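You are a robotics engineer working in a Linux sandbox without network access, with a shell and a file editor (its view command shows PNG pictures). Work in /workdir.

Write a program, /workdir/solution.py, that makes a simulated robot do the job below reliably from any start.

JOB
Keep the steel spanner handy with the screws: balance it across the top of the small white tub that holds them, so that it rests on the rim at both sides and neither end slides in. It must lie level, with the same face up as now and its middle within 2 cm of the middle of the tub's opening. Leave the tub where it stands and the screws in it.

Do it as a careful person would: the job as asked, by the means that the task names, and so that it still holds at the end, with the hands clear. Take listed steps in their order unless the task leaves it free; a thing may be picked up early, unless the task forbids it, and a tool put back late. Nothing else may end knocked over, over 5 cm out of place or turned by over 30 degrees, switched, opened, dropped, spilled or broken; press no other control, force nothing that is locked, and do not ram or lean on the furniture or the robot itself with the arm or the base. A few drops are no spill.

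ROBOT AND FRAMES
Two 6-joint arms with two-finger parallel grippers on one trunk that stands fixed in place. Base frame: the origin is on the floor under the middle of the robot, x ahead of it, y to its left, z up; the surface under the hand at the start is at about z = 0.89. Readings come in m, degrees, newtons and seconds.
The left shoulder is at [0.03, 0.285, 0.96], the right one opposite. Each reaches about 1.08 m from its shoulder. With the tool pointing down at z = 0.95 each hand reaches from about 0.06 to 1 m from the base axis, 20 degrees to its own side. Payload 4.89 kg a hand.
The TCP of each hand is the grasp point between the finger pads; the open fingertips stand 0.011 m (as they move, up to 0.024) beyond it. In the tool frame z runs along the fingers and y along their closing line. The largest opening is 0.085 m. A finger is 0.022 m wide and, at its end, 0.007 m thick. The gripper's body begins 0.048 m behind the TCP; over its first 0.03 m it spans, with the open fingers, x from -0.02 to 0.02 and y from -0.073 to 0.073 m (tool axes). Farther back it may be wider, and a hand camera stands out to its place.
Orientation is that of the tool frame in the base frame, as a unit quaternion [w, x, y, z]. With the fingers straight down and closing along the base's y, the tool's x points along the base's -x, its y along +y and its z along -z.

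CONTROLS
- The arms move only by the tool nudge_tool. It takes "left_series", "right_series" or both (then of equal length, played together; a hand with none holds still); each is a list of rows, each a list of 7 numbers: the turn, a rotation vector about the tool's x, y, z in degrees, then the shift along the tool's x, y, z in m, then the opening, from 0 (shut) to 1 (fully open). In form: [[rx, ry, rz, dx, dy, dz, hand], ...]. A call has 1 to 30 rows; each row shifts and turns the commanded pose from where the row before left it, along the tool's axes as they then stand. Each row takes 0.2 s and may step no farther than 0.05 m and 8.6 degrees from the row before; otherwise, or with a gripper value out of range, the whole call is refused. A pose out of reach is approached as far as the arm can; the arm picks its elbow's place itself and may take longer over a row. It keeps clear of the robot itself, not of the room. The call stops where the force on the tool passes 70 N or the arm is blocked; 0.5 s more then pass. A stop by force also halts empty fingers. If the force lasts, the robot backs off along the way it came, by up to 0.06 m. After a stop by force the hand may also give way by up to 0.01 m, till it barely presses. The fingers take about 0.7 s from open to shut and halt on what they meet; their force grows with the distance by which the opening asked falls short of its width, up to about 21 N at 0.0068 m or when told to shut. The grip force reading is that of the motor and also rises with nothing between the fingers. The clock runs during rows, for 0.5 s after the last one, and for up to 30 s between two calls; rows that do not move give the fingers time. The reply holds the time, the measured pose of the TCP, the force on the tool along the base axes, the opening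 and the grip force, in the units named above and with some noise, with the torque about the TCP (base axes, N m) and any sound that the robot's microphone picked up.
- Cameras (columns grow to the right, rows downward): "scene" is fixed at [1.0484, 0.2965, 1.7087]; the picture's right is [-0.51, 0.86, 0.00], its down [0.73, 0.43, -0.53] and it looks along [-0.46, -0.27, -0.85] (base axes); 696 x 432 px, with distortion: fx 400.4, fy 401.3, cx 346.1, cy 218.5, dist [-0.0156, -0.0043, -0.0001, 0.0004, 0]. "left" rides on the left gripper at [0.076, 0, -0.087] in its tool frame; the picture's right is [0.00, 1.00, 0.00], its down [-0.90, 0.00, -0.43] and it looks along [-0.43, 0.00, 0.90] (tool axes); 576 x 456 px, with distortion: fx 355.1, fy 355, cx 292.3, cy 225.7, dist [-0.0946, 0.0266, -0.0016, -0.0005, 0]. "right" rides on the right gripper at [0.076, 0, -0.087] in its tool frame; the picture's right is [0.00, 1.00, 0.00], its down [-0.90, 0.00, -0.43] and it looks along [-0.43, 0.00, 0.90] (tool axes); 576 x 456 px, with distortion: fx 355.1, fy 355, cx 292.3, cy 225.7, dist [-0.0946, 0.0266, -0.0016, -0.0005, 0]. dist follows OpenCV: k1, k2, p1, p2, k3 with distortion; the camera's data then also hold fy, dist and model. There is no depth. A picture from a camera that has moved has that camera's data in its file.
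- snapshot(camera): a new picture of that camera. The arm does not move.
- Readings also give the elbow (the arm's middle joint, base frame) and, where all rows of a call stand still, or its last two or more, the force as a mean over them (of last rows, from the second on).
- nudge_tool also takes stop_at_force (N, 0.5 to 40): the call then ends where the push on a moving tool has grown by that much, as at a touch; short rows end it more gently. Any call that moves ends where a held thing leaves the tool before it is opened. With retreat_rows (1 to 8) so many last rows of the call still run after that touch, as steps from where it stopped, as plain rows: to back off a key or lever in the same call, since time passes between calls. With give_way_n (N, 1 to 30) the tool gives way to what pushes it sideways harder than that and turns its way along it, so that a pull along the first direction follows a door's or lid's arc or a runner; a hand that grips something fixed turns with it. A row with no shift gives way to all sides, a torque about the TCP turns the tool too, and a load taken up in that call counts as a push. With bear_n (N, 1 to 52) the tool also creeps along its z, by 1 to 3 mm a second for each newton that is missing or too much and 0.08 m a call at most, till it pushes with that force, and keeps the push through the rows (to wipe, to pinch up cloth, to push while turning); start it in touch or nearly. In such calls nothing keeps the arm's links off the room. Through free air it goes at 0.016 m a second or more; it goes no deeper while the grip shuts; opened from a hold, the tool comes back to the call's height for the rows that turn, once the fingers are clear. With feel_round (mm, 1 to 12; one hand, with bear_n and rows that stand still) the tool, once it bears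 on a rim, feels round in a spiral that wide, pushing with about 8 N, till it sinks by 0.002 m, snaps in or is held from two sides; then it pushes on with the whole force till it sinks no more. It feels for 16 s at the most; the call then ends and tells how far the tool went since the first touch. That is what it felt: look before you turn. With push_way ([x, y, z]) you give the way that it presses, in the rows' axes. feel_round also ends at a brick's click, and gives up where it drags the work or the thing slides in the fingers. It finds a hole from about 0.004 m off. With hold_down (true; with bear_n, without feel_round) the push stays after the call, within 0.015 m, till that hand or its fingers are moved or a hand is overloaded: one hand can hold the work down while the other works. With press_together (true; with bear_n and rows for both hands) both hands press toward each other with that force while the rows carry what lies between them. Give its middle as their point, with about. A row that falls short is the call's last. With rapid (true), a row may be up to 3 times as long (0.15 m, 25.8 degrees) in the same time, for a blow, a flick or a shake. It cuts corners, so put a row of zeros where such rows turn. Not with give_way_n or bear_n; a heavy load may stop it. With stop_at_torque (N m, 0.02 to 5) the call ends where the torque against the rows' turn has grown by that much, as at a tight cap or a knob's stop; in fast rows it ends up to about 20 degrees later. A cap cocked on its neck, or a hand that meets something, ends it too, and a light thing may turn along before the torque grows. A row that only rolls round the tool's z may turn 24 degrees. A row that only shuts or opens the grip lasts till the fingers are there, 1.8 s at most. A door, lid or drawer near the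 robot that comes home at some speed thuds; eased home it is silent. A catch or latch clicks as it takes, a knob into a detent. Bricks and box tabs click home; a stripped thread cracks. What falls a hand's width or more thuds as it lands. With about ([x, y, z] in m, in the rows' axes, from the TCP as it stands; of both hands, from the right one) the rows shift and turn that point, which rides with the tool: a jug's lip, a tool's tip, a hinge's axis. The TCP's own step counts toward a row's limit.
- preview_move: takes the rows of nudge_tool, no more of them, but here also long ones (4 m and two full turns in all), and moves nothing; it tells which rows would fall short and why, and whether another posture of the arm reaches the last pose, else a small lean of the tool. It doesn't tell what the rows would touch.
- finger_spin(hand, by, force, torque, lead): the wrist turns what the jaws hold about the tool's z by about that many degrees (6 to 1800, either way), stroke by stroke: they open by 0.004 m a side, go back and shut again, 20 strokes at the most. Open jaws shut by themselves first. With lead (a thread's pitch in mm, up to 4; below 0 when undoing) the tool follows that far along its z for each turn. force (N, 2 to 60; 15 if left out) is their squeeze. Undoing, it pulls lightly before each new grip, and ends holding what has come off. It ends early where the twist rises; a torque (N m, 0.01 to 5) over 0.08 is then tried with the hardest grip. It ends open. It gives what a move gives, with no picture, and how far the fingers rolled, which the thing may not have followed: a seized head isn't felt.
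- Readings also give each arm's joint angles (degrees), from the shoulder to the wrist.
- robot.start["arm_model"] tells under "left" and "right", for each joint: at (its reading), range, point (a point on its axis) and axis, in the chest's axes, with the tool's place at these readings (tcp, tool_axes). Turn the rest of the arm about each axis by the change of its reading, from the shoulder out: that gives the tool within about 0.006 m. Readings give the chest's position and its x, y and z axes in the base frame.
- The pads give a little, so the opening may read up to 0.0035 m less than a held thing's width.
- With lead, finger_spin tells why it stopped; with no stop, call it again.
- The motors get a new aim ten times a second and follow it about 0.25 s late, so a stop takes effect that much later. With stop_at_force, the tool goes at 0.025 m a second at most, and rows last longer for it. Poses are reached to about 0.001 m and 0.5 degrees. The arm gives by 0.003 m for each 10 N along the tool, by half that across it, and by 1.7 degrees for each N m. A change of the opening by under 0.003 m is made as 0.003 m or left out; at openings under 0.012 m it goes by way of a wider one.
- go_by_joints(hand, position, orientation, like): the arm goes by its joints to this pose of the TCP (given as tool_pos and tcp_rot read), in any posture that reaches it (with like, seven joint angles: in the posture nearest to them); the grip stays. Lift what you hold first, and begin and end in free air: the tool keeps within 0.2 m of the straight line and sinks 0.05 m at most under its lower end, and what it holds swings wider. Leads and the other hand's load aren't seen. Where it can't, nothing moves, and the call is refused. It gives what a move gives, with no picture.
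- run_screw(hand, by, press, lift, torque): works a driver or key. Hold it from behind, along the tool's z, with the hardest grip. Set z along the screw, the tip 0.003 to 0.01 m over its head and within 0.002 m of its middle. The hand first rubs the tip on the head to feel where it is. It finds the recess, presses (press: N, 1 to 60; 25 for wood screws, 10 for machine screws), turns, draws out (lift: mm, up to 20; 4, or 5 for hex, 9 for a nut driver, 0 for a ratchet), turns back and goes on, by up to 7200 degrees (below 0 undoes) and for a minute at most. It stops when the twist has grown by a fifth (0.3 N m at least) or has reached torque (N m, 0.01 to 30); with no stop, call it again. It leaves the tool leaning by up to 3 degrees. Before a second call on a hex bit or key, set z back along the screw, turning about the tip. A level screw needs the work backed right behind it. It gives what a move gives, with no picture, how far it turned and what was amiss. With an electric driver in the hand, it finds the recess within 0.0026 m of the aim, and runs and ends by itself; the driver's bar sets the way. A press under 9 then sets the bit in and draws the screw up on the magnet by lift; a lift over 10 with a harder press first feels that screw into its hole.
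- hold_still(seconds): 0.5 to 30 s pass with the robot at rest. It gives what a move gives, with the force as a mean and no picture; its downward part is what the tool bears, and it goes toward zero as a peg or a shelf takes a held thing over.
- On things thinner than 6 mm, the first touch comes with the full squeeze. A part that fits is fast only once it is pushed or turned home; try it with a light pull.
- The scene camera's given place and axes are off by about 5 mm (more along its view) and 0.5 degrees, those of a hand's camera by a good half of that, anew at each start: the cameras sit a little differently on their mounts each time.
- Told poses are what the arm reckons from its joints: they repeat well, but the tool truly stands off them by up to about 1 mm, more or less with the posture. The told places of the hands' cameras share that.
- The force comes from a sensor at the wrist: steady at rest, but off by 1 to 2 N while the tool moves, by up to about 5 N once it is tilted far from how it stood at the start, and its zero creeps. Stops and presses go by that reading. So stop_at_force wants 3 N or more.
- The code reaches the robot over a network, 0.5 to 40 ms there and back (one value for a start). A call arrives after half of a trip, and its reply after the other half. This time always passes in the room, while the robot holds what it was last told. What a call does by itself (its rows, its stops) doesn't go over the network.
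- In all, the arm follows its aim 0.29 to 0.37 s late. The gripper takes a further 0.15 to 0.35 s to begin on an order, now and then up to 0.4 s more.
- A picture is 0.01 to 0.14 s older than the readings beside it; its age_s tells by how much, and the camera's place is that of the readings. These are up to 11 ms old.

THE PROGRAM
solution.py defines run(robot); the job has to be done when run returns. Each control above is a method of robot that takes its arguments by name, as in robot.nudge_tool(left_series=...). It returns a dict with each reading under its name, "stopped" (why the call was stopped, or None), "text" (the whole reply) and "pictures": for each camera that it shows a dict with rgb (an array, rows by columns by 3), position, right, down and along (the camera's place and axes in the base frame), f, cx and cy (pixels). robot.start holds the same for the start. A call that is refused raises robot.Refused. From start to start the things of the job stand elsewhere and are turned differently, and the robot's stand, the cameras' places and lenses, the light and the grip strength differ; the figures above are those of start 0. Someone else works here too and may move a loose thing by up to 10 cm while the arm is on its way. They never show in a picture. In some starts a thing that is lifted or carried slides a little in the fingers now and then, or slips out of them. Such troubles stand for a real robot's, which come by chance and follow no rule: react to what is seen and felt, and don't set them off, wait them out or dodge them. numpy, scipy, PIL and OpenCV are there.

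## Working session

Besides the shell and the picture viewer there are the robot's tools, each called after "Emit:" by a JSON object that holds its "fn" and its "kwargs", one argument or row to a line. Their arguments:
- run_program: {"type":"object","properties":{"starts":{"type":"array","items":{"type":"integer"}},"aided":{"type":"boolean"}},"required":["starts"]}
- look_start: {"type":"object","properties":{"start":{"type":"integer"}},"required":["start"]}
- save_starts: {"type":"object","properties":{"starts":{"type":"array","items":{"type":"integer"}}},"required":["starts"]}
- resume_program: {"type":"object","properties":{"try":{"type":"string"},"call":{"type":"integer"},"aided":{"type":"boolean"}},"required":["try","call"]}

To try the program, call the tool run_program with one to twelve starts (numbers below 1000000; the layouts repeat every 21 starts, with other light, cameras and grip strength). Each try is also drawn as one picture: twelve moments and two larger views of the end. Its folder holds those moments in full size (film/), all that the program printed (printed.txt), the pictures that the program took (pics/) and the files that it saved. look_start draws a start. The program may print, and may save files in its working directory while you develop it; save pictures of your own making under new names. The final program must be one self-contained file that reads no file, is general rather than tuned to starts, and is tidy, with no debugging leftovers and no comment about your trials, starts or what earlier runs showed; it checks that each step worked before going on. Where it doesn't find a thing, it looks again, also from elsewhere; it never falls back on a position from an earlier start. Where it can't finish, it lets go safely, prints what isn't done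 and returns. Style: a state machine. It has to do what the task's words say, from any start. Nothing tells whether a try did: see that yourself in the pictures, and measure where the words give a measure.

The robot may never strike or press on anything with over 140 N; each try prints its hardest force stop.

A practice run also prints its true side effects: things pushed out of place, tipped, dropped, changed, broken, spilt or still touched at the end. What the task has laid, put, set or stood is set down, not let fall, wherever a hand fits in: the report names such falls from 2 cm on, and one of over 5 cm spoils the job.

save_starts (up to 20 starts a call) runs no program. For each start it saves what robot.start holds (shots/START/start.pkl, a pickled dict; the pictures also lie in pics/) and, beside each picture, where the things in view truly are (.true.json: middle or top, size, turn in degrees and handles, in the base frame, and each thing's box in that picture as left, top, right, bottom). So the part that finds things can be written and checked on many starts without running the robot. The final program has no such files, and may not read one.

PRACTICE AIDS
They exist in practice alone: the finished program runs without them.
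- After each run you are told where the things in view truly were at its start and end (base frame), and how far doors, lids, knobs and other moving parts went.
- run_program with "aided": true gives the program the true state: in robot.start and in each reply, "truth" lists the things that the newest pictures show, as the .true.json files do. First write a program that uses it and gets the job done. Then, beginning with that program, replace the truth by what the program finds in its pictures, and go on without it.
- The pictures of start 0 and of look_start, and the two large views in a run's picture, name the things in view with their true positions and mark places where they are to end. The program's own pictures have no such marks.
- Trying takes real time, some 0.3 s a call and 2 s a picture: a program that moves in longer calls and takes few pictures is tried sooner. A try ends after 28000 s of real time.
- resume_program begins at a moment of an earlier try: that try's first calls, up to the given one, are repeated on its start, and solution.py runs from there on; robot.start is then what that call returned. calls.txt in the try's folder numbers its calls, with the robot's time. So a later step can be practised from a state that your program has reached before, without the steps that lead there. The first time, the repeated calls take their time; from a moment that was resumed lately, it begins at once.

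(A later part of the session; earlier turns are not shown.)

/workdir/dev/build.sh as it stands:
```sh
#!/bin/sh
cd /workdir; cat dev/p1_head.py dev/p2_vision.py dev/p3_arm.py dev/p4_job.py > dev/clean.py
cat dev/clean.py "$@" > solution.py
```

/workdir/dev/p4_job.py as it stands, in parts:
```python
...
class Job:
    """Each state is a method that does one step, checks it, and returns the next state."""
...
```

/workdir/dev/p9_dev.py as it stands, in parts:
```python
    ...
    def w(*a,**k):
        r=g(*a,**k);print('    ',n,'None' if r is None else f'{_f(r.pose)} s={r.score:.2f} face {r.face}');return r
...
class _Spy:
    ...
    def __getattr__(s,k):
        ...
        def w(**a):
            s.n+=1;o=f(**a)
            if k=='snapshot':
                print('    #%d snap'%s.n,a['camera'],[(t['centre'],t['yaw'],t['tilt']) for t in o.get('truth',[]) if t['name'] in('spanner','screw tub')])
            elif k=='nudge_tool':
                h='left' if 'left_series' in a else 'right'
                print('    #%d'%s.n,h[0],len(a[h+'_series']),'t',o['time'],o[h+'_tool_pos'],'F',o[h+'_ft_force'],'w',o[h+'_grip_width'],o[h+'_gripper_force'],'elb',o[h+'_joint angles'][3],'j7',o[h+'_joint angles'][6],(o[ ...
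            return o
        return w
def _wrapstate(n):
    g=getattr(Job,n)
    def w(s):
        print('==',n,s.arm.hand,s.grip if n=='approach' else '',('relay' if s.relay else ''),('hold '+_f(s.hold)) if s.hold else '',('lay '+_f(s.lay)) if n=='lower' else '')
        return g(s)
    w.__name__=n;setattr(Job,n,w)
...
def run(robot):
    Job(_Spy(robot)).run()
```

Emit:
{"fn": "run_program", "kwargs": {
  "starts": [0,6,12,19],
  "aided": true
}}

```text
start 0: the program ran to its end; ended at 45 s after 29 calls; force stops 0; side effects: none; picture: runs/004_start0/film.png
truly, at the start (base frame, m): spanner middle [0.622, -0.147, 0.894], turned 90.0 degrees; screw tub middle [0.888, 0.108, 0.912], turned 49.0 degrees; thumbscrew middle [0.86, 0.077, 0.902], turned 52.0 degrees
truly, at the end (base frame, m): spanner middle [0.887, 0.107, 0.937], turned 140.0 degrees; screw tub middle [0.888, 0.108, 0.912], turned 49.0 degrees
truly, parts that move: first pine bench laptop power button slides from 0 (shut) to 2 (open) mm: -0 at the start, -0 to -0 on the way, -0 at the end; first pine bench laptop lid turns from 0 (shut) to 130 (open) degrees: 108 at the start, 108 to 108 on the way, 108 at the end
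.0315 0.1 elb 63.1 j7 -56.2 
    #14 l 3 t 22.4 [0.6213, -0.1408, 0.9148] F [-0.4, 0.0, 0.1] w 0.0137 20.6 elb 63.1 j7 -56.2 
    #15 l 2 t 23.5 [0.6213, -0.1408, 0.9148] F [-0.6, -0.2, 0.4] w 0.0137 20.8 elb 63.1 j7 -56.2 
    #16 snap left [([0.62, -0.147, 0.894], 90.0, 1), ([0.888, 0.108, 0.912], 49.0, 0)]
     find_spanner_at [0.6198 -0.1429 0.8924] y89.9 p0.2 r-0.2 s=0.85 face 1
== lift left   hold [-0.0005 -0.0016 0.0225] y-0.4 p4.0 r0.1 
    #17 l 5 t 25.4 [0.621, -0.1404, 0.9705] F [0.2, 0.7, -1.3] w 0.0137 20.8 elb 58.5 j7 -56.2 
== carry left   hold [-0.0005 -0.0016 0.0225] y-0.4 p4.0 r0.1 
    #18 l 19 t 29.9 [0.8926, 0.1096, 0.9689] F [-0.7, -0.2, -0.9] w 0.0137 20.9 elb 23.4 j7 -30.8 
== align left   hold [-0.0005 -0.0016 0.0225] y-0.4 p4.0 r0.1 
    #19 l 2 t 30.9 [0.8926, 0.1095, 0.9692] F [-0.5, -0.3, -0.9] w 0.0137 20.8 elb 23.4 j7 -30.8 
    #20 snap left [([0.896, 0.105, 0.948], 139.0, 1), ([0.888, 0.108, 0.912], 49.0, 0)]
     find_tub [0.8846 0.1094 0.9330] y49.4 p0.0 r-0.0 s=0.55 face 1
     find_spanner_at [0.8934 0.1072 0.9467] y138.5 p0.6 r0.1 s=0.85 face 1
== lower left   hold [-0.0004 -0.0012 0.0226] y-0.5 p3.6 r0.0 lay [0.8840 0.1115 0.9576] y138.9 p3.6 r0.0
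    #21 l 3 t 32.5 [0.8837, 0.1115, 0.9637] F [-0.2, -0.2, -1.0] w 0.0137 21.0 elb 28.8 j7 -29.7 
    #22 l 15 t 34.8 [0.8833, 0.1121, 0.9583] F [-0.2, -0.1, 0.0] w 0.0137 20.7 elb 29.9 j7 -29.8 stopped in row 9 (left hand): the force on the tool changed by as much as was asked; the commanded pose now li
== release left   hold [-0.0004 -0.0012 0.0226] y-0.5 p3.6 r0.0 
    #23 l 3 t 36.4 [0.8833, 0.112, 0.9583] F [-0.4, -0.3, -0.1] w 0.0312 0.0 elb 29.9 j7 -29.8 
    #24 l 1 t 37.2 [0.8837, 0.1121, 0.9705] F [-0.7, -0.6, -0.9] w 0.0312 0.0 elb 27.8 j7 -29.8 
== inspect left    
    #25 l 1 t 38.1 [0.884, 0.1122, 0.9842] F [-0.3, -0.6, 0.1] w 0.0312 0.2 elb 24.9 j7 -29.8 
    #26 l 2 t 39.7 [0.8686, 0.1207, 1.0441] F [-0.3, -1.0, -0.6] w 0.0847 0.1 elb 23.2 j7 -30.0 
    #27 l 2 t 40.7 [0.8686, 0.1207, 1.044] F [-0.2, -0.8, -0.5] w 0.0847 0.3 elb 23.2 j7 -30.0 
    #28 snap left [([0.887, 0.107, 0.937], 140.0, 1), ([0.888, 0.108, 0.912], 49.0, 0)]
     find_tub [0.8843 0.1092 0.9331] y49.3 p0.0 r-0.0 s=0.76 face 1
     find_spanner [0.8833 0.1100 0.9365] y139.1 p-0.6 r0.0 s=0.80 face 1
== judge left    
== leave left    
    #29 l 16 t 45.2 [0.4209, 0.4202, 1.1497] F [0.4, -0.4, 0.2] w 0.0847 0.1 elb 106.0 j7 -22.1 
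Done: the spanner lies across the tub, 1 mm from its middle.

start 6: the program ran to its end; ended at 72 s after 50 calls; force stops 0; side effects: none; picture: runs/004_start6/film.png
truly, at the start (base frame, m): spanner middle [0.695, -0.077, 0.894], turned 90.0 degrees; screw tub middle [0.882, 0.02, 0.912], turned 170.0 degrees; thumbscrew middle [0.872, 0.05, 0.902], turned 169.0 degrees; thumbscrew middle [0.923, 0.012, 0.902], turned 173.0 degrees; thumbscrew middle [0.901, 0.044, 0.902], turned 167.0 degrees; thumbscrew middle [0.926, 0.038, 0.902], turned 168.0 degrees
truly, at the end (base frame, m): spanner middle [0.88, 0.019, 0.937], turned 81.0 degrees; screw tub middle [0.882, 0.02, 0.912], turned 170.0 degrees
truly, parts that move: first pine bench laptop power button slides from 0 (shut) to 2 (open) mm: -0 at the start, -0 to -0 on the way, -0 at the end
-0.4] w 0.0317 0.1 elb 56.4 j7 -62.9 
    #35 l 3 t 50.9 [0.6961, -0.0714, 0.9141] F [-0.3, -0.2, 0.3] w 0.0135 27.1 elb 56.7 j7 -63.1 
    #36 l 2 t 51.9 [0.6961, -0.0714, 0.9141] F [-0.2, 0.2, 0.3] w 0.0135 27.8 elb 56.7 j7 -63.0 
    #37 snap left [([0.695, -0.076, 0.894], 90.0, 1), ([0.882, 0.02, 0.912], 170.0, 0)]
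     find_spanner_at [0.6966 -0.0708 0.8931] y88.7 p0.9 r0.1 s=0.82 face 1
== lift left   hold [0.0008 0.0005 0.0210] y0.3 p-0.5 r0.0 
    #38 l 5 t 53.9 [0.6959, -0.0713, 0.9714] F [0.2, -0.2, -0.8] w 0.0135 27.8 elb 51.3 j7 -63.1 
== carry left   hold [0.0008 0.0005 0.0210] y0.3 p-0.5 r0.0 
    #39 l 10 t 56.6 [0.8746, 0.0173, 0.9678] F [-0.6, -0.2, -1.3] w 0.0135 27.5 elb 24.9 j7 -81.9 
== align left   hold [0.0008 0.0005 0.0210] y0.3 p-0.5 r0.0 
    #40 l 2 t 57.6 [0.8747, 0.0174, 0.9683] F [-0.7, -0.3, -1.6] w 0.0135 27.7 elb 24.8 j7 -81.9 
    #41 snap left [([0.878, 0.017, 0.946], 81.0, 9), ([0.882, 0.02, 0.912], 170.0, 0)]
     find_tub [0.8817 0.0251 0.9358] y169.8 p0.0 r-0.1 s=0.54 face 1
     find_spanner_at [0.8788 0.0221 0.9477] y80.4 p-2.4 r-9.2 s=0.81 face 1
== lower left   hold [0.0052 -0.0001 0.0209] y-0.1 p2.0 r0.1 lay [0.8788 0.0211 0.9588] y79.5 p2.0 r5.9
    #42 l 2 t 59.1 [0.8785, 0.0206, 0.9662] F [-0.2, 0.0, -0.7] w 0.0135 27.7 elb 14.7 j7 -83.0 
    #43 l 15 t 61.5 [0.8789, 0.0206, 0.9609] F [-0.3, -0.6, 0.7] w 0.0135 28.3 elb 16.3 j7 -83.0 stopped in row 9 (left hand): the force on the tool changed by as much as was asked; the commanded pose now li
== release left   hold [0.0052 -0.0001 0.0209] y-0.1 p2.0 r0.1 
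    #44 l 3 t 63.4 [0.8789, 0.0206, 0.9609] F [-0.4, 0.0, 0.0] w 0.0317 0.1 elb 16.3 j7 -83.0 
    #45 l 1 t 64.2 [0.8786, 0.0207, 0.9724] F [-0.5, 0.2, -0.5] w 0.0317 0.1 elb 12.4 j7 -83.0 
== inspect left    
    #46 l 1 t 65.1 [0.8781, 0.0211, 0.9847] F [-0.5, -0.4, -1.0] w 0.0317 0.0 elb 19.1 j7 -83.1 
    #47 l 2 t 66.7 [0.8665, 0.0446, 1.0463] F [-0.5, 0.0, -0.6] w 0.0848 0.1 elb 23.9 j7 -84.4 
    #48 l 2 t 67.8 [0.8665, 0.0445, 1.0463] F [-0.5, -0.6, -0.7] w 0.0848 0.0 elb 23.9 j7 -84.5 
    #49 snap left [([0.88, 0.019, 0.937], 81.0, 1), ([0.882, 0.02, 0.912], 170.0, 0)]
     find_tub [0.8818 0.0256 0.9350] y169.8 p0.0 r-0.1 s=0.86 face 1
     find_spanner [0.8820 0.0244 0.9369] y79.9 p-0.2 r-0.0 s=0.74 face 1
== judge left    
== leave left    
    #50 l 17 t 72.4 [0.421, 0.4218, 1.1486] F [0.0, -0.2, 0.1] w 0.0848 0.0 elb 106.4 j7 -22.4 
Done: the spanner lies across the tub, 1 mm from its middle.

start 12: the program ran to its end; ended at 128 s after 67 calls; force stops 0; side effects: none; picture: runs/004_start12/film.png
truly, at the start (base frame, m): spanner middle [0.869, -0.151, 0.894], turned 90.0 degrees; screw tub middle [0.889, 0.068, 0.912], turned -65.0 degrees; thumbscrew middle [0.849, 0.093, 0.902], turned -67.0 degrees; thumbscrew middle [0.859, 0.07, 0.902], turned -67.0 degrees; thumbscrew middle [0.87, 0.043, 0.902], turned -66.0 degrees; laptop middle [0.87, 0.45, 0.899], turned -93.0 degrees; thumbscrew middle [0.884, 0.02, 0.902], turned -65.0 degrees; first pine bench laptop power button middle [0.956, 0.27, 0.909], slid to -0.0 (shut 0.0, open 0.002)
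truly, at the end (base frame, m): spanner middle [0.887, 0.069, 0.937], turned 26.0 degrees; screw tub middle [0.889, 0.068, 0.912], turned -65.0 degrees
truly, parts that move: first pine bench laptop power button slides from 0 (shut) to 2 (open) mm: -0 at the start, -0 to -0 on the way, -0 at the end; first pine bench laptop lid turns from 0 (shut) to 130 (open) degrees: 108 at the start, 108 to 108 on the way, 108 at the end
 
    #52 r 3 t 107.1 [0.8261, -0.0945, 0.9169] F [1.8, 0.3, 0.5] w 0.0136 42.9 elb 56.7 j7 -80.0 
    #53 r 2 t 108.1 [0.8261, -0.0945, 0.9169] F [2.1, 0.6, 0.2] w 0.0136 42.3 elb 56.7 j7 -80.0 
    #54 snap right [([0.825, -0.09, 0.894], 91.0, 1), ([0.889, 0.068, 0.912], -65.0, 0)]
     find_spanner_at [0.8285 -0.0882 0.8970] y89.7 p1.5 r-0.3 s=0.61 face 1
== lift right   hold [-0.0005 -0.0022 0.0209] y179.8 p-17.7 r-0.1 
    #55 r 5 t 110.1 [0.826, -0.0946, 0.9739] F [1.3, 0.4, -1.4] w 0.0136 42.9 elb 51.5 j7 -80.0 
== carry right   hold [-0.0005 -0.0022 0.0209] y179.8 p-17.7 r-0.1 
    #56 r 9 t 112.5 [0.8842, 0.0676, 0.9725] F [-0.5, -1.2, 0.1] w 0.0136 43.4 elb 18.3 j7 -2.0 
== align right   hold [-0.0005 -0.0022 0.0209] y179.8 p-17.7 r-0.1 
    #57 r 2 t 113.5 [0.8843, 0.0676, 0.9725] F [0.6, -0.9, -0.2] w 0.0136 42.8 elb 18.3 j7 -2.1 
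    #58 snap right [([0.888, 0.07, 0.949], 26.0, 1), ([0.889, 0.068, 0.912], -65.0, 0)]
     find_tub [0.8909 0.0671 0.9365] y114.8 p-0.1 r-0.2 s=0.67 face 1
     find_spanner_at [0.8908 0.0686 0.9528] y24.7 p-0.3 r-0.1 s=0.72 face 1
== lower right   hold [-0.0000 -0.0018 0.0207] y179.8 p-17.6 r-0.1 lay [0.8844 0.0661 0.9582] y-155.3 p17.6 r-0.0
    #59 r 2 t 115.0 [0.8837, 0.0657, 0.9667] F [-0.4, -0.9, -0.1] w 0.0136 42.8 elb 20.8 j7 -2.2 
    #60 r 15 t 117.6 [0.8834, 0.0657, 0.9604] F [0.4, -0.2, 1.7] w 0.0136 43.0 elb 22.1 j7 -2.2 stopped in row 10 (right hand): the force on the tool changed by as much as was asked; the commanded pose now 
== release right   hold [-0.0000 -0.0018 0.0207] y179.8 p-17.6 r-0.1 
    #61 r 3 t 119.2 [0.8834, 0.0657, 0.9604] F [0.2, -0.2, 1.1] w 0.0316 0.1 elb 22.1 j7 -2.2 
    #62 r 1 t 120.0 [0.8834, 0.0656, 0.9721] F [0.1, -0.1, 0.4] w 0.0316 0.0 elb 19.8 j7 -2.2 
== inspect right    
    #63 r 1 t 120.8 [0.8836, 0.0655, 0.9841] F [0.4, -1.2, 0.4] w 0.0316 0.1 elb 17.0 j7 -2.2 
    #64 r 2 t 122.4 [0.854, 0.047, 1.0419] F [0.0, -0.6, 0.6] w 0.0853 0.2 elb 23.9 j7 -2.7 
    #65 r 2 t 123.4 [0.854, 0.047, 1.0419] F [-0.4, -0.6, 0.6] w 0.0853 0.0 elb 23.9 j7 -2.7 
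    #66 snap right [([0.887, 0.069, 0.937], 26.0, 1), ([0.889, 0.068, 0.912], -65.0, 0)]
     find_tub [0.8909 0.0669 0.9363] y114.9 p-0.0 r-0.1 s=0.72 face 1
     find_spanner [0.8909 0.0676 0.9382] y24.8 p-0.3 r0.0 s=0.78 face 1
== judge right    
== leave right    
    #67 r 19 t 128.4 [0.4211, -0.4221, 1.1476] F [0.1, -0.9, 0.4] w 0.0853 0.0 elb 106.5 j7 -22.7 
Done: the spanner lies across the tub, 1 mm from its middle.

start 19: the program ran to its end; ended at 146 s after 99 calls; force stops 0; side effects: none; picture: runs/004_start19/film.png
truly, at the start (base frame, m): spanner middle [0.835, -0.136, 0.894], turned 90.0 degrees; screw tub middle [0.928, 0.152, 0.912], turned 117.0 degrees; thumbscrew middle [0.932, 0.201, 0.902], turned 117.0 degrees; laptop middle [0.92, 0.5, 0.899], turned -93.0 degrees; thumbscrew middle [0.946, 0.178, 0.902], turned 116.0 degrees; first pine bench laptop power button middle [1.006, 0.32, 0.909], slid to -0.0 (shut 0.0, open 0.002); thumbscrew middle [0.958, 0.151, 0.902], turned 115.0 degrees
truly, at the end (base frame, m): spanner middle [0.93, 0.151, 0.937], turned -153.0 degrees; screw tub middle [0.928, 0.152, 0.912], turned 117.0 degrees
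truly, parts that move: first pine bench laptop power button slides from 0 (shut) to 2 (open) mm: -0 at the start, -0 to -0 on the way, -0 at the end; first pine bench laptop lid turns from 0 (shut) to 130 (open) degrees: 108 at the start, 108 to 108 on the way, 108 at the end
1] w 0.0314 0.0 elb 59.7 j7 45.8 
    #84 l 3 t 124.3 [0.7835, 0.0475, 0.9163] F [-0.1, 0.3, 0.2] w 0.0135 27.9 elb 59.9 j7 45.8 
    #85 l 2 t 125.4 [0.7835, 0.0475, 0.9163] F [-0.3, 0.6, 0.3] w 0.0135 27.3 elb 59.9 j7 45.8 
    #86 snap left [([0.787, 0.048, 0.894], -152.0, 1), ([0.928, 0.152, 0.912], 117.0, 0)]
     find_spanner_at [0.7880 0.0462 0.8921] y-153.3 p0.5 r0.2 s=0.78 face 1
== lift left   hold [-0.0001 -0.0030 0.0244] y-0.2 p7.5 r0.0 
    #87 l 5 t 127.4 [0.784, 0.0474, 0.9728] F [0.1, 0.8, -1.1] w 0.0135 27.4 elb 54.9 j7 45.8 
== carry left   hold [-0.0001 -0.0030 0.0244] y-0.2 p7.5 r0.0 
    #88 l 9 t 129.8 [0.9264, 0.1507, 0.9714] F [-0.4, 0.0, -0.7] w 0.0135 27.7 elb 21.3 j7 36.1 
== align left   hold [-0.0001 -0.0030 0.0244] y-0.2 p7.5 r0.0 
    #89 l 2 t 130.9 [0.9265, 0.1508, 0.9715] F [-0.2, -0.2, -0.4] w 0.0135 27.9 elb 21.4 j7 36.1 
    #90 snap left [([0.93, 0.151, 0.949], -152.0, 2), ([0.928, 0.152, 0.912], 117.0, 0)]
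     find_tub [0.9302 0.1489 0.9338] y116.7 p0.0 r-0.0 s=0.52 face 1
     find_spanner_at [0.9312 0.1479 0.9478] y-153.1 p0.5 r2.8 s=0.82 face 1
== lower left   hold [0.0003 -0.0035 0.0241] y-0.1 p7.1 r0.0 lay [0.9257 0.1520 0.9595] y-153.0 p7.1 r-3.0
    #91 l 1 t 132.2 [0.9263, 0.1518, 0.9669] F [-0.6, -0.3, 0.3] w 0.0135 27.5 elb 21.4 j7 35.5 
    #92 l 15 t 135.2 [0.9268, 0.1517, 0.9597] F [-0.7, 0.0, 1.1] w 0.0135 27.7 elb 22.8 j7 35.5 stopped in row 12 (left hand): the force on the tool changed by as much as was asked; the commanded pose now l
== release left   hold [0.0003 -0.0035 0.0241] y-0.1 p7.1 r0.0 
    #93 l 3 t 136.8 [0.9268, 0.1517, 0.9597] F [-0.3, 0.1, 0.6] w 0.0317 0.0 elb 22.8 j7 35.5 
    #94 l 1 t 137.7 [0.9265, 0.1515, 0.9709] F [0.2, -0.4, -0.5] w 0.0317 0.0 elb 20.4 j7 35.5 
== inspect left    
    #95 l 1 t 138.5 [0.9266, 0.1516, 0.9847] F [0.3, 0.8, 0.2] w 0.0317 0.1 elb 16.9 j7 35.5 
    #96 l 2 t 140.2 [0.9058, 0.1482, 1.0429] F [0.1, -0.1, 0.3] w 0.0851 0.2 elb 18.6 j7 35.5 
    #97 l 2 t 141.3 [0.9059, 0.1482, 1.0427] F [-0.4, 0.0, 0.8] w 0.0851 0.0 elb 18.6 j7 35.5 
    #98 snap left [([0.93, 0.151, 0.937], -153.0, 1), ([0.928, 0.152, 0.912], 117.0, 0)]
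     find_tub [0.9301 0.1480 0.9340] y116.8 p0.0 r-0.0 s=0.69 face 1
     find_spanner [0.9326 0.1485 0.9337] y-153.7 p0.3 r0.0 s=0.72 face 1
== judge left    
== leave left    
    #99 l 17 t 146.1 [0.418, 0.4184, 1.1482] F [0.1, -0.7, -0.1] w 0.0851 0.0 elb 106.7 j7 -21.9 
Done: the spanner lies across the tub, 3 mm from its middle.
```

```bash
cd /workdir; cat > dev/log.sh <<'E'
#!/bin/sh
grep -E '^==|snap|find_|stopped|^[a-zA-Z]' /workdir/runs/$1/printed.txt | sed -e 's/the force on the tool changed.*/TOUCH/' -e 's/  */ /g' | cut -c1-230
E
chmod +x dev/log.sh; dev/log.sh 004_start6 | head -36; echo ------; dev/log.sh 004_start12 | head -75; echo ------; dev/log.sh 004_start19 | head -100
```

```text
== survey left 
 #1 snap scene [([0.695, -0.077, 0.894], 90.0, 1), ([0.882, 0.02, 0.912], 170.0, 0)]
 find_tub [0.8790 0.0177 0.9340] y169.5 p0.0 r-0.0 s=0.87 face 1
 find_spanner [0.6936 -0.0770 0.8927] y89.6 p-0.2 r-0.0 s=0.79 face 1
== plan left 
== approach left Grip(facing=0, lean=0, shift=0) 
 #5 snap left [([0.695, -0.077, 0.894], 90.0, 1), ([0.882, 0.02, 0.912], 170.0, 0)]
 find_tub None
 find_spanner [0.6961 -0.0717 0.8930] y89.3 p0.2 r-0.0 s=0.83 face 1
== descend left 
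 #10 snap left [([0.695, -0.077, 0.894], 90.0, 1), ([0.882, 0.02, 0.912], 170.0, 0)]
 find_spanner_at [0.6959 -0.0718 0.8929] y89.1 p1.0 r-0.1 s=0.86 face 1
== grasp left 
 #12 l 21 t 21.2 [0.6966, -0.0722, 0.9131] F [0.2, -0.2, 0.6] w 0.0314 0.0 elb 56.0 j7 -62.8 stopped in row 16 (left hand): TOUCH
 #16 snap left [([0.695, -0.077, 0.894], 90.0, 1), ([0.882, 0.02, 0.912], 170.0, 0)]
 find_spanner_at [0.6965 -0.0719 0.8931] y89.0 p1.0 r-0.2 s=0.82 face 1
== lift left hold [0.0001 0.0008 0.0212] y-0.0 p-0.6 r0.0 
 #17 l 5 t 26.7 [0.6952, -0.0719, 0.9714] F [-0.6, -0.7, 0.2] w 0.0 21.6 elb 51.9 j7 -62.9 stopped in row 5 (left hand): the held thing left the tool; the commanded pose is now the measured one
lift: stopped in row 5 (left hand): the held thing left the tool; the commanded pose is now the measured one
== regroup left hold [0.0001 0.0008 0.0212] y-0.0 p-0.6 r0.0 
== release left hold [0.0001 0.0008 0.0212] y-0.0 p-0.6 r0.0 
== inspect left 
 #23 snap left [([0.695, -0.076, 0.894], 90.0, 1), ([0.882, 0.02, 0.912], 170.0, 0)]
 find_tub None
 find_spanner [0.6957 -0.0698 0.8930] y89.1 p0.0 r-0.0 s=0.79 face 1
== judge left 
== plan left 
== approach left Grip(facing=0, lean=0, shift=0) 
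 #26 snap left [([0.695, -0.076, 0.894], 90.0, 1), ([0.882, 0.02, 0.912], 170.0, 0)]
 find_tub None
 find_spanner [0.6957 -0.0708 0.8927] y89.0 p0.2 r-0.0 s=0.84 face 1
== descend left 
 #31 snap left [([0.695, -0.076, 0.894], 90.0, 1), ([0.882, 0.02, 0.912], 170.0, 0)]
 find_spanner_at [0.6959 -0.0708 0.8927] y88.9 p1.1 r-0.1 s=0.84 face 1
== grasp left 
 #33 l 21 t 48.4 [0.696, -0.0704, 0.9131] F [-0.6, -0.6, 0.7] w 0.0317 0.0 elb 56.6 j7 -63.0 stopped in row 15 (left hand): TOUCH
------
== survey left 
 #1 snap scene [([0.869, -0.151, 0.894], 90.0, 1), ([0.889, 0.068, 0.912], -65.0, 0)]
 find_tub [0.8813 0.0614 0.9360] y114.9 p0.0 r0.0 s=0.79 face 1
 find_spanner [0.8594 -0.1629 0.8940] y89.6 p0.3 r-0.0 s=0.76 face 1
== plan left 
== approach right Grip(facing=0, lean=16, shift=0) 
 #5 snap right [([0.869, -0.151, 0.894], 90.0, 1), ([0.889, 0.068, 0.912], -65.0, 0)]
 find_tub None
 find_spanner [0.8682 -0.1516 0.8945] y89.2 p0.2 r0.0 s=0.86 face 1
== descend right 
 #10 snap right [([0.823, -0.09, 0.894], 91.0, 1), ([0.889, 0.068, 0.912], -65.0, 0)]
 find_spanner_at None
== inspect right 
 #14 snap right [([0.823, -0.09, 0.894], 91.0, 1), ([0.889, 0.068, 0.912], -65.0, 0)]
 find_tub None
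 find_spanner None
== search right 
 #17 snap right [([0.823, -0.09, 0.894], 91.0, 1), ([0.889, 0.068, 0.912], -65.0, 0)]
 find_tub None
 find_spanner None
== survey right 
 #18 snap scene [([0.823, -0.09, 0.894], 91.0, 1), ([0.889, 0.068, 0.912], -65.0, 0)]
 find_tub [0.8814 0.0615 0.9360] y114.8 p0.0 r0.0 s=0.75 face 1
 find_spanner [0.8137 -0.1014 0.8938] y89.8 p0.1 r-0.0 s=0.74 face 1
 #20 snap scene [([0.823, -0.09, 0.894], 91.0, 1), ([0.889, 0.068, 0.912], -65.0, 0)]
 find_tub [0.8814 0.0614 0.9359] y114.8 p0.0 r0.0 s=0.74 face 1
 find_spanner [0.8135 -0.1011 0.8938] y89.9 p0.1 r-0.0 s=0.78 face 1
 #23 snap left [([0.823, -0.09, 0.894], 91.0, 1), ([0.889, 0.068, 0.912], -65.0, 0)]
 find_tub [0.8866 0.0693 0.9315] y114.6 p-0.1 r0.0 s=0.59 face 1
 find_spanner None
 #26 snap left [([0.823, -0.09, 0.894], 91.0, 1), ([0.889, 0.068, 0.912], -65.0, 0)]
 find_tub [0.8886 0.0690 0.9300] y114.6 p-0.0 r0.0 s=0.67 face 1
 find_spanner [0.8211 -0.0858 0.8928] y90.1 p-0.4 r-0.0 s=0.74 face 1
 #29 snap left [([0.823, -0.09, 0.894], 91.0, 1), ([0.889, 0.068, 0.912], -65.0, 0)]
 find_tub [0.8877 0.0694 0.9320] y114.5 p-0.0 r0.0 s=0.66 face 1
 find_spanner [0.8214 -0.0870 0.8914] y89.9 p-0.3 r-0.0 s=0.75 face 1
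 #33 snap right [([0.823, -0.09, 0.894], 91.0, 1), ([0.889, 0.068, 0.912], -65.0, 0)]
 find_tub [0.8921 0.0673 0.9354] y114.6 p-0.0 r-0.0 s=0.54 face 1
 find_spanner [0.8267 -0.0910 0.8942] y90.0 p0.0 r-0.1 s=0.76 face 1
 #36 snap right [([0.823, -0.09, 0.894], 91.0, 1), ([0.889, 0.068, 0.912], -65.0, 0)]
 find_tub [0.8905 0.0663 0.9365] y114.8 p-0.0 r-0.0 s=0.67 face 1
 find_spanner [0.8260 -0.0908 0.8946] y90.1 p0.1 r-0.0 s=0.78 face 1
 #39 snap right [([0.823, -0.09, 0.894], 91.0, 1), ([0.889, 0.068, 0.912], -65.0, 0)]
 find_tub [0.8908 0.0665 0.9362] y114.8 p-0.0 r-0.0 s=0.64 face 1
 find_spanner [0.8260 -0.0915 0.8949] y90.0 p0.1 r-0.0 s=0.81 face 1
== plan right 
== approach right Grip(facing=180, lean=-16, shift=0) 
 #43 snap right [([0.823, -0.09, 0.894], 91.0, 1), ([0.889, 0.068, 0.912], -65.0, 0)]
 find_tub [0.8921 0.0683 0.9371] y114.7 p0.0 r-0.0 s=0.65 face 1
 find_spanner [0.8267 -0.0863 0.8934] y90.0 p-0.2 r-0.0 s=0.80 face 1
== descend right 
 #48 snap right [([0.823, -0.09, 0.894], 91.0, 1), ([0.889, 0.068, 0.912], -65.0, 0)]
 find_spanner_at [0.8266 -0.0879 0.8963] y89.6 p0.9 r-0.0 s=0.81 face 1
== grasp right 
 #50 r 21 t 104.7 [0.8265, -0.0952, 0.9156] F [1.3, 0.6, 1.0] w 0.0312 0.2 elb 55.8 j7 -80.0 stopped in row 16 (right hand): TOUCH
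 #54 snap right [([0.825, -0.09, 0.894], 91.0, 1), ([0.889, 0.068, 0.912], -65.0, 0)]
 find_spanner_at [0.8285 -0.0882 0.8970] y89.7 p1.5 r-0.3 s=0.61 face 1
== lift right hold [-0.0005 -0.0022 0.0209] y179.8 p-17.7 r-0.1 
== carry right hold [-0.0005 -0.0022 0.0209] y179.8 p-17.7 r-0.1 
== align right hold [-0.0005 -0.0022 0.0209] y179.8 p-17.7 r-0.1 
 #58 snap right [([0.888, 0.07, 0.949], 26.0, 1), ([0.889, 0.068, 0.912], -65.0, 0)]
 find_tub [0.8909 0.0671 0.9365] y114.8 p-0.1 r-0.2 s=0.67 face 1
 find_spanner_at [0.8908 0.0686 0.9528] y24.7 p-0.3 r-0.1 s=0.72 face 1
== lower right hold [-0.0000 -0.0018 0.0207] y179.8 p-17.6 r-0.1 lay [0.8844 0.0661 0.9582] y-155.3 p17.6 r-0.0
 #60 r 15 t 117.6 [0.8834, 0.0657, 0.9604] F [0.4, -0.2, 1.7] w 0.0136 43.0 elb 22.1 j7 -2.2 stopped in row 10 (right hand): TOUCH
== release right hold [-0.0000 -0.0018 0.0207] y179.8 p-17.6 r-0.1 
== inspect right 
 #66 snap right [([0.887, 0.069, 0.937], 26.0, 1), ([0.889, 0.068, 0.912], -65.0, 0)]
 find_tub [0.8909 0.0669 0.9363] y114.9 p-0.0 r-0.1 s=0.72 face 1
 find_spanner [0.8909 0.0676 0.9382] y24.8 p-0.3 r0.0 s=0.78 face 1
== judge right 
== leave right 
Done: the spanner lies across the tub, 1 mm from its middle.
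------
== survey left 
 #1 snap scene [([0.835, -0.136, 0.894], 90.0, 1), ([0.928, 0.152, 0.912], 117.0, 0)]
 find_tub [0.9230 0.1603 0.9365] y116.9 p-0.0 r-0.0 s=0.53 face 1
 find_spanner [0.8304 -0.1245 0.8931] y89.5 p0.2 r-0.0 s=0.73 face 1
== plan left 
== approach right Grip(facing=0, lean=0, shift=0) relay 
 #5 snap right [([0.835, -0.136, 0.894], 90.0, 1), ([0.928, 0.152, 0.912], 117.0, 0)]
 find_tub None
 find_spanner [0.8390 -0.1412 0.8936] y89.4 p0.4 r-0.0 s=0.88 face 1
== descend right relay 
 #10 snap right [([0.893, -0.126, 0.894], 90.0, 1), ([0.928, 0.152, 0.912], 117.0, 0)]
 find_spanner_at None
== inspect right relay 
 #14 snap right [([0.893, -0.126, 0.894], 90.0, 1), ([0.928, 0.152, 0.912], 117.0, 0)]
 find_tub None
 find_spanner [0.8980 -0.1306 0.8944] y89.8 p-0.2 r-0.1 s=0.81 face 1
== judge right relay 
== plan right relay 
== approach right Grip(facing=0, lean=-8, shift=0) relay 
 #17 snap right [([0.893, -0.126, 0.894], 90.0, 1), ([0.928, 0.152, 0.912], 117.0, 0)]
 find_tub None
 find_spanner [0.8972 -0.1307 0.8932] y89.2 p0.2 r-0.0 s=0.88 face 1
== descend right relay 
 #22 snap right [([0.893, -0.126, 0.894], 90.0, 1), ([0.928, 0.152, 0.912], 117.0, 0)]
 find_spanner_at [0.8974 -0.1307 0.8930] y89.2 p1.0 r-0.1 s=0.88 face 1
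== grasp right relay 
 #24 r 21 t 35.0 [0.8976, -0.1339, 0.9149] F [-0.4, -0.1, 0.8] w 0.0317 0.1 elb 30.7 j7 99.0 stopped in row 17 (right hand): TOUCH
 #28 snap right [([0.897, -0.126, 0.894], 90.0, 1), ([0.928, 0.152, 0.912], 117.0, 0)]
 find_spanner_at [0.9011 -0.1303 0.8934] y89.4 p1.0 r0.0 s=0.83 face 1
== lift right relay hold [0.0005 0.0036 0.0226] y-0.4 p-9.3 r-0.0 
== set_aside right relay hold [0.0005 0.0036 0.0226] y-0.4 p-9.3 r-0.0 
 #32 r 21 t 49.0 [0.777, -0.0554, 0.9159] F [0.0, -0.5, 1.5] w 0.0135 27.8 elb 61.7 j7 105.7 stopped in row 17 (right hand): TOUCH
== release right relay hold [0.0005 0.0036 0.0226] y-0.4 p-9.3 r-0.0 
== inspect right relay 
 #38 snap right [([0.776, -0.047, 0.894], 90.0, 1), ([0.928, 0.152, 0.912], 117.0, 0)]
 find_tub None
 find_spanner [0.7803 -0.0524 0.8932] y89.3 p0.4 r-0.0 s=0.90 face 1
== judge right relay 
== plan right relay 
== approach left Grip(facing=0, lean=4, shift=0) 
 #43 snap left [([0.776, -0.047, 0.894], 90.0, 1), ([0.928, 0.152, 0.912], 117.0, 0)]
 find_tub None
 find_spanner [0.7731 -0.0490 0.8914] y88.7 p0.1 r-0.0 s=0.85 face 1
== descend left 
 #48 snap left [([0.776, -0.047, 0.894], 90.0, 1), ([0.928, 0.152, 0.912], 117.0, 0)]
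 find_spanner_at [0.7740 -0.0487 0.8908] y88.8 p1.3 r-0.1 s=0.86 face 1
== grasp left 
 #50 l 21 t 77.8 [0.7732, -0.0479, 0.9143] F [0.0, -0.4, 1.4] w 0.0317 0.0 elb 43.3 j7 -68.4 stopped in row 15 (left hand): TOUCH
 #54 snap left [([0.774, -0.047, 0.894], 90.0, 1), ([0.928, 0.152, 0.912], 117.0, 0)]
 find_spanner_at [0.7710 -0.0487 0.8902] y88.7 p1.9 r-0.3 s=0.80 face 1
== lift left hold [-0.0005 -0.0031 0.0256] y0.2 p2.1 r0.0 
== carry left hold [-0.0005 -0.0031 0.0256] y0.2 p2.1 r0.0 
== align left hold [-0.0005 -0.0031 0.0256] y0.2 p2.1 r0.0 
 #58 snap left [([0.921, 0.164, 0.954], -152.0, 6), ([0.928, 0.152, 0.912], 117.0, 0)]
 find_tub [0.9271 0.1474 0.9340] y116.8 p0.0 r-0.0 s=0.51 face 1
 find_spanner_at [0.9217 0.1612 0.9534] y-153.0 p-0.9 r6.0 s=0.80 face 1
== carry left hold [0.0002 -0.0032 0.0227] y0.2 p3.1 r0.0 
== align left hold [0.0002 -0.0032 0.0227] y0.2 p3.1 r0.0 
 #61 snap left [([0.925, 0.151, 0.949], -152.0, 7), ([0.928, 0.152, 0.912], 117.0, 0)]
 find_tub None
 #62 snap scene [([0.925, 0.151, 0.949], -152.0, 7), ([0.928, 0.152, 0.912], 117.0, 0)]
 find_tub None
== set_aside left hold [0.0002 -0.0032 0.0227] y0.2 p3.1 r0.0 
 #66 l 21 t 100.1 [0.784, 0.0505, 0.9156] F [0.0, 0.7, 1.1] w 0.0135 27.9 elb 56.3 j7 45.4 stopped in row 17 (left hand): TOUCH
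== release left hold [0.0002 -0.0032 0.0227] y0.2 p3.1 r0.0 
== inspect left 
 #72 snap left [([0.785, 0.05, 0.894], -152.0, 1), ([0.928, 0.152, 0.912], 117.0, 0)]
 find_tub [0.9305 0.1482 0.9332] y116.9 p0.0 r0.0 s=0.52 face 1
 find_spanner [0.7864 0.0476 0.8917] y-153.1 p-0.1 r0.0 s=0.77 face 1
== judge left 
== plan left 
== approach left Grip(facing=0, lean=8, shift=0) 
 #75 snap left [([0.785, 0.05, 0.894], -152.0, 1), ([0.928, 0.152, 0.912], 117.0, 0)]
 find_tub [0.9312 0.1484 0.9332] y116.9 p0.0 r0.0 s=0.55 face 1
 find_spanner [0.7861 0.0474 0.8927] y-153.0 p-0.1 r-0.0 s=0.77 face 1
== descend left 
 #80 snap left [([0.785, 0.05, 0.894], -152.0, 1), ([0.928, 0.152, 0.912], 117.0, 0)]
 find_spanner_at [0.7868 0.0485 0.8920] y-153.1 p0.5 r0.0 s=0.82 face 1
== grasp left 
 #82 l 21 t 121.8 [0.7841, 0.0466, 0.9149] F [0.5, 0.0, 1.5] w 0.0314 0.1 elb 59.7 j7 46.4 stopped in row 17 (left hand): TOUCH
 #86 snap left [([0.787, 0.048, 0.894], -152.0, 1), ([0.928, 0.152, 0.912], 117.0, 0)]
 find_spanner_at [0.7880 0.0462 0.8921] y-153.3 p0.5 r0.2 s=0.78 face 1
== lift left hold [-0.0001 -0.0030 0.0244] y-0.2 p7.5 r0.0 
== carry left hold [-0.0001 -0.0030 0.0244] y-0.2 p7.5 r0.0 
== align left hold [-0.0001 -0.0030 0.0244] y-0.2 p7.5 r0.0 
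 #90 snap left [([0.93, 0.151, 0.949], -152.0, 2), ([0.928, 0.152, 0.912], 117.0, 0)]
 find_tub [0.9302 0.1489 0.9338] y116.7 p0.0 r-0.0 s=0.52 face 1
 find_spanner_at [0.9312 0.1479 0.9478] y-153.1 p0.5 r2.8 s=0.82 face 1
== lower left hold [0.0003 -0.0035 0.0241] y-0.1 p7.1 r0.0 lay [0.9257 0.1520 0.9595] y-153.0 p7.1 r-3.0
 #92 l 15 t 135.2 [0.9268, 0.1517, 0.9597] F [-0.7, 0.0, 1.1] w 0.0135 27.7 elb 22.8 j7 35.5 stopped in row 12 (left hand): TOUCH
== release left hold [0.0003 -0.0035 0.0241] y-0.1 p7.1 r0.0 
== inspect left 
 #98 snap left [([0.93, 0.151, 0.937], -153.0, 1), ([0.928, 0.152, 0.912], 117.0, 0)]
 find_tub [0.9301 0.1480 0.9340] y116.8 p0.0 r-0.0 s=0.69 face 1
 find_spanner [0.9326 0.1485 0.9337] y-153.7 p0.3 r0.0 s=0.72 face 1
== judge left 
== leave left 
Done: the spanner lies across the tub, 3 mm from its middle.
```

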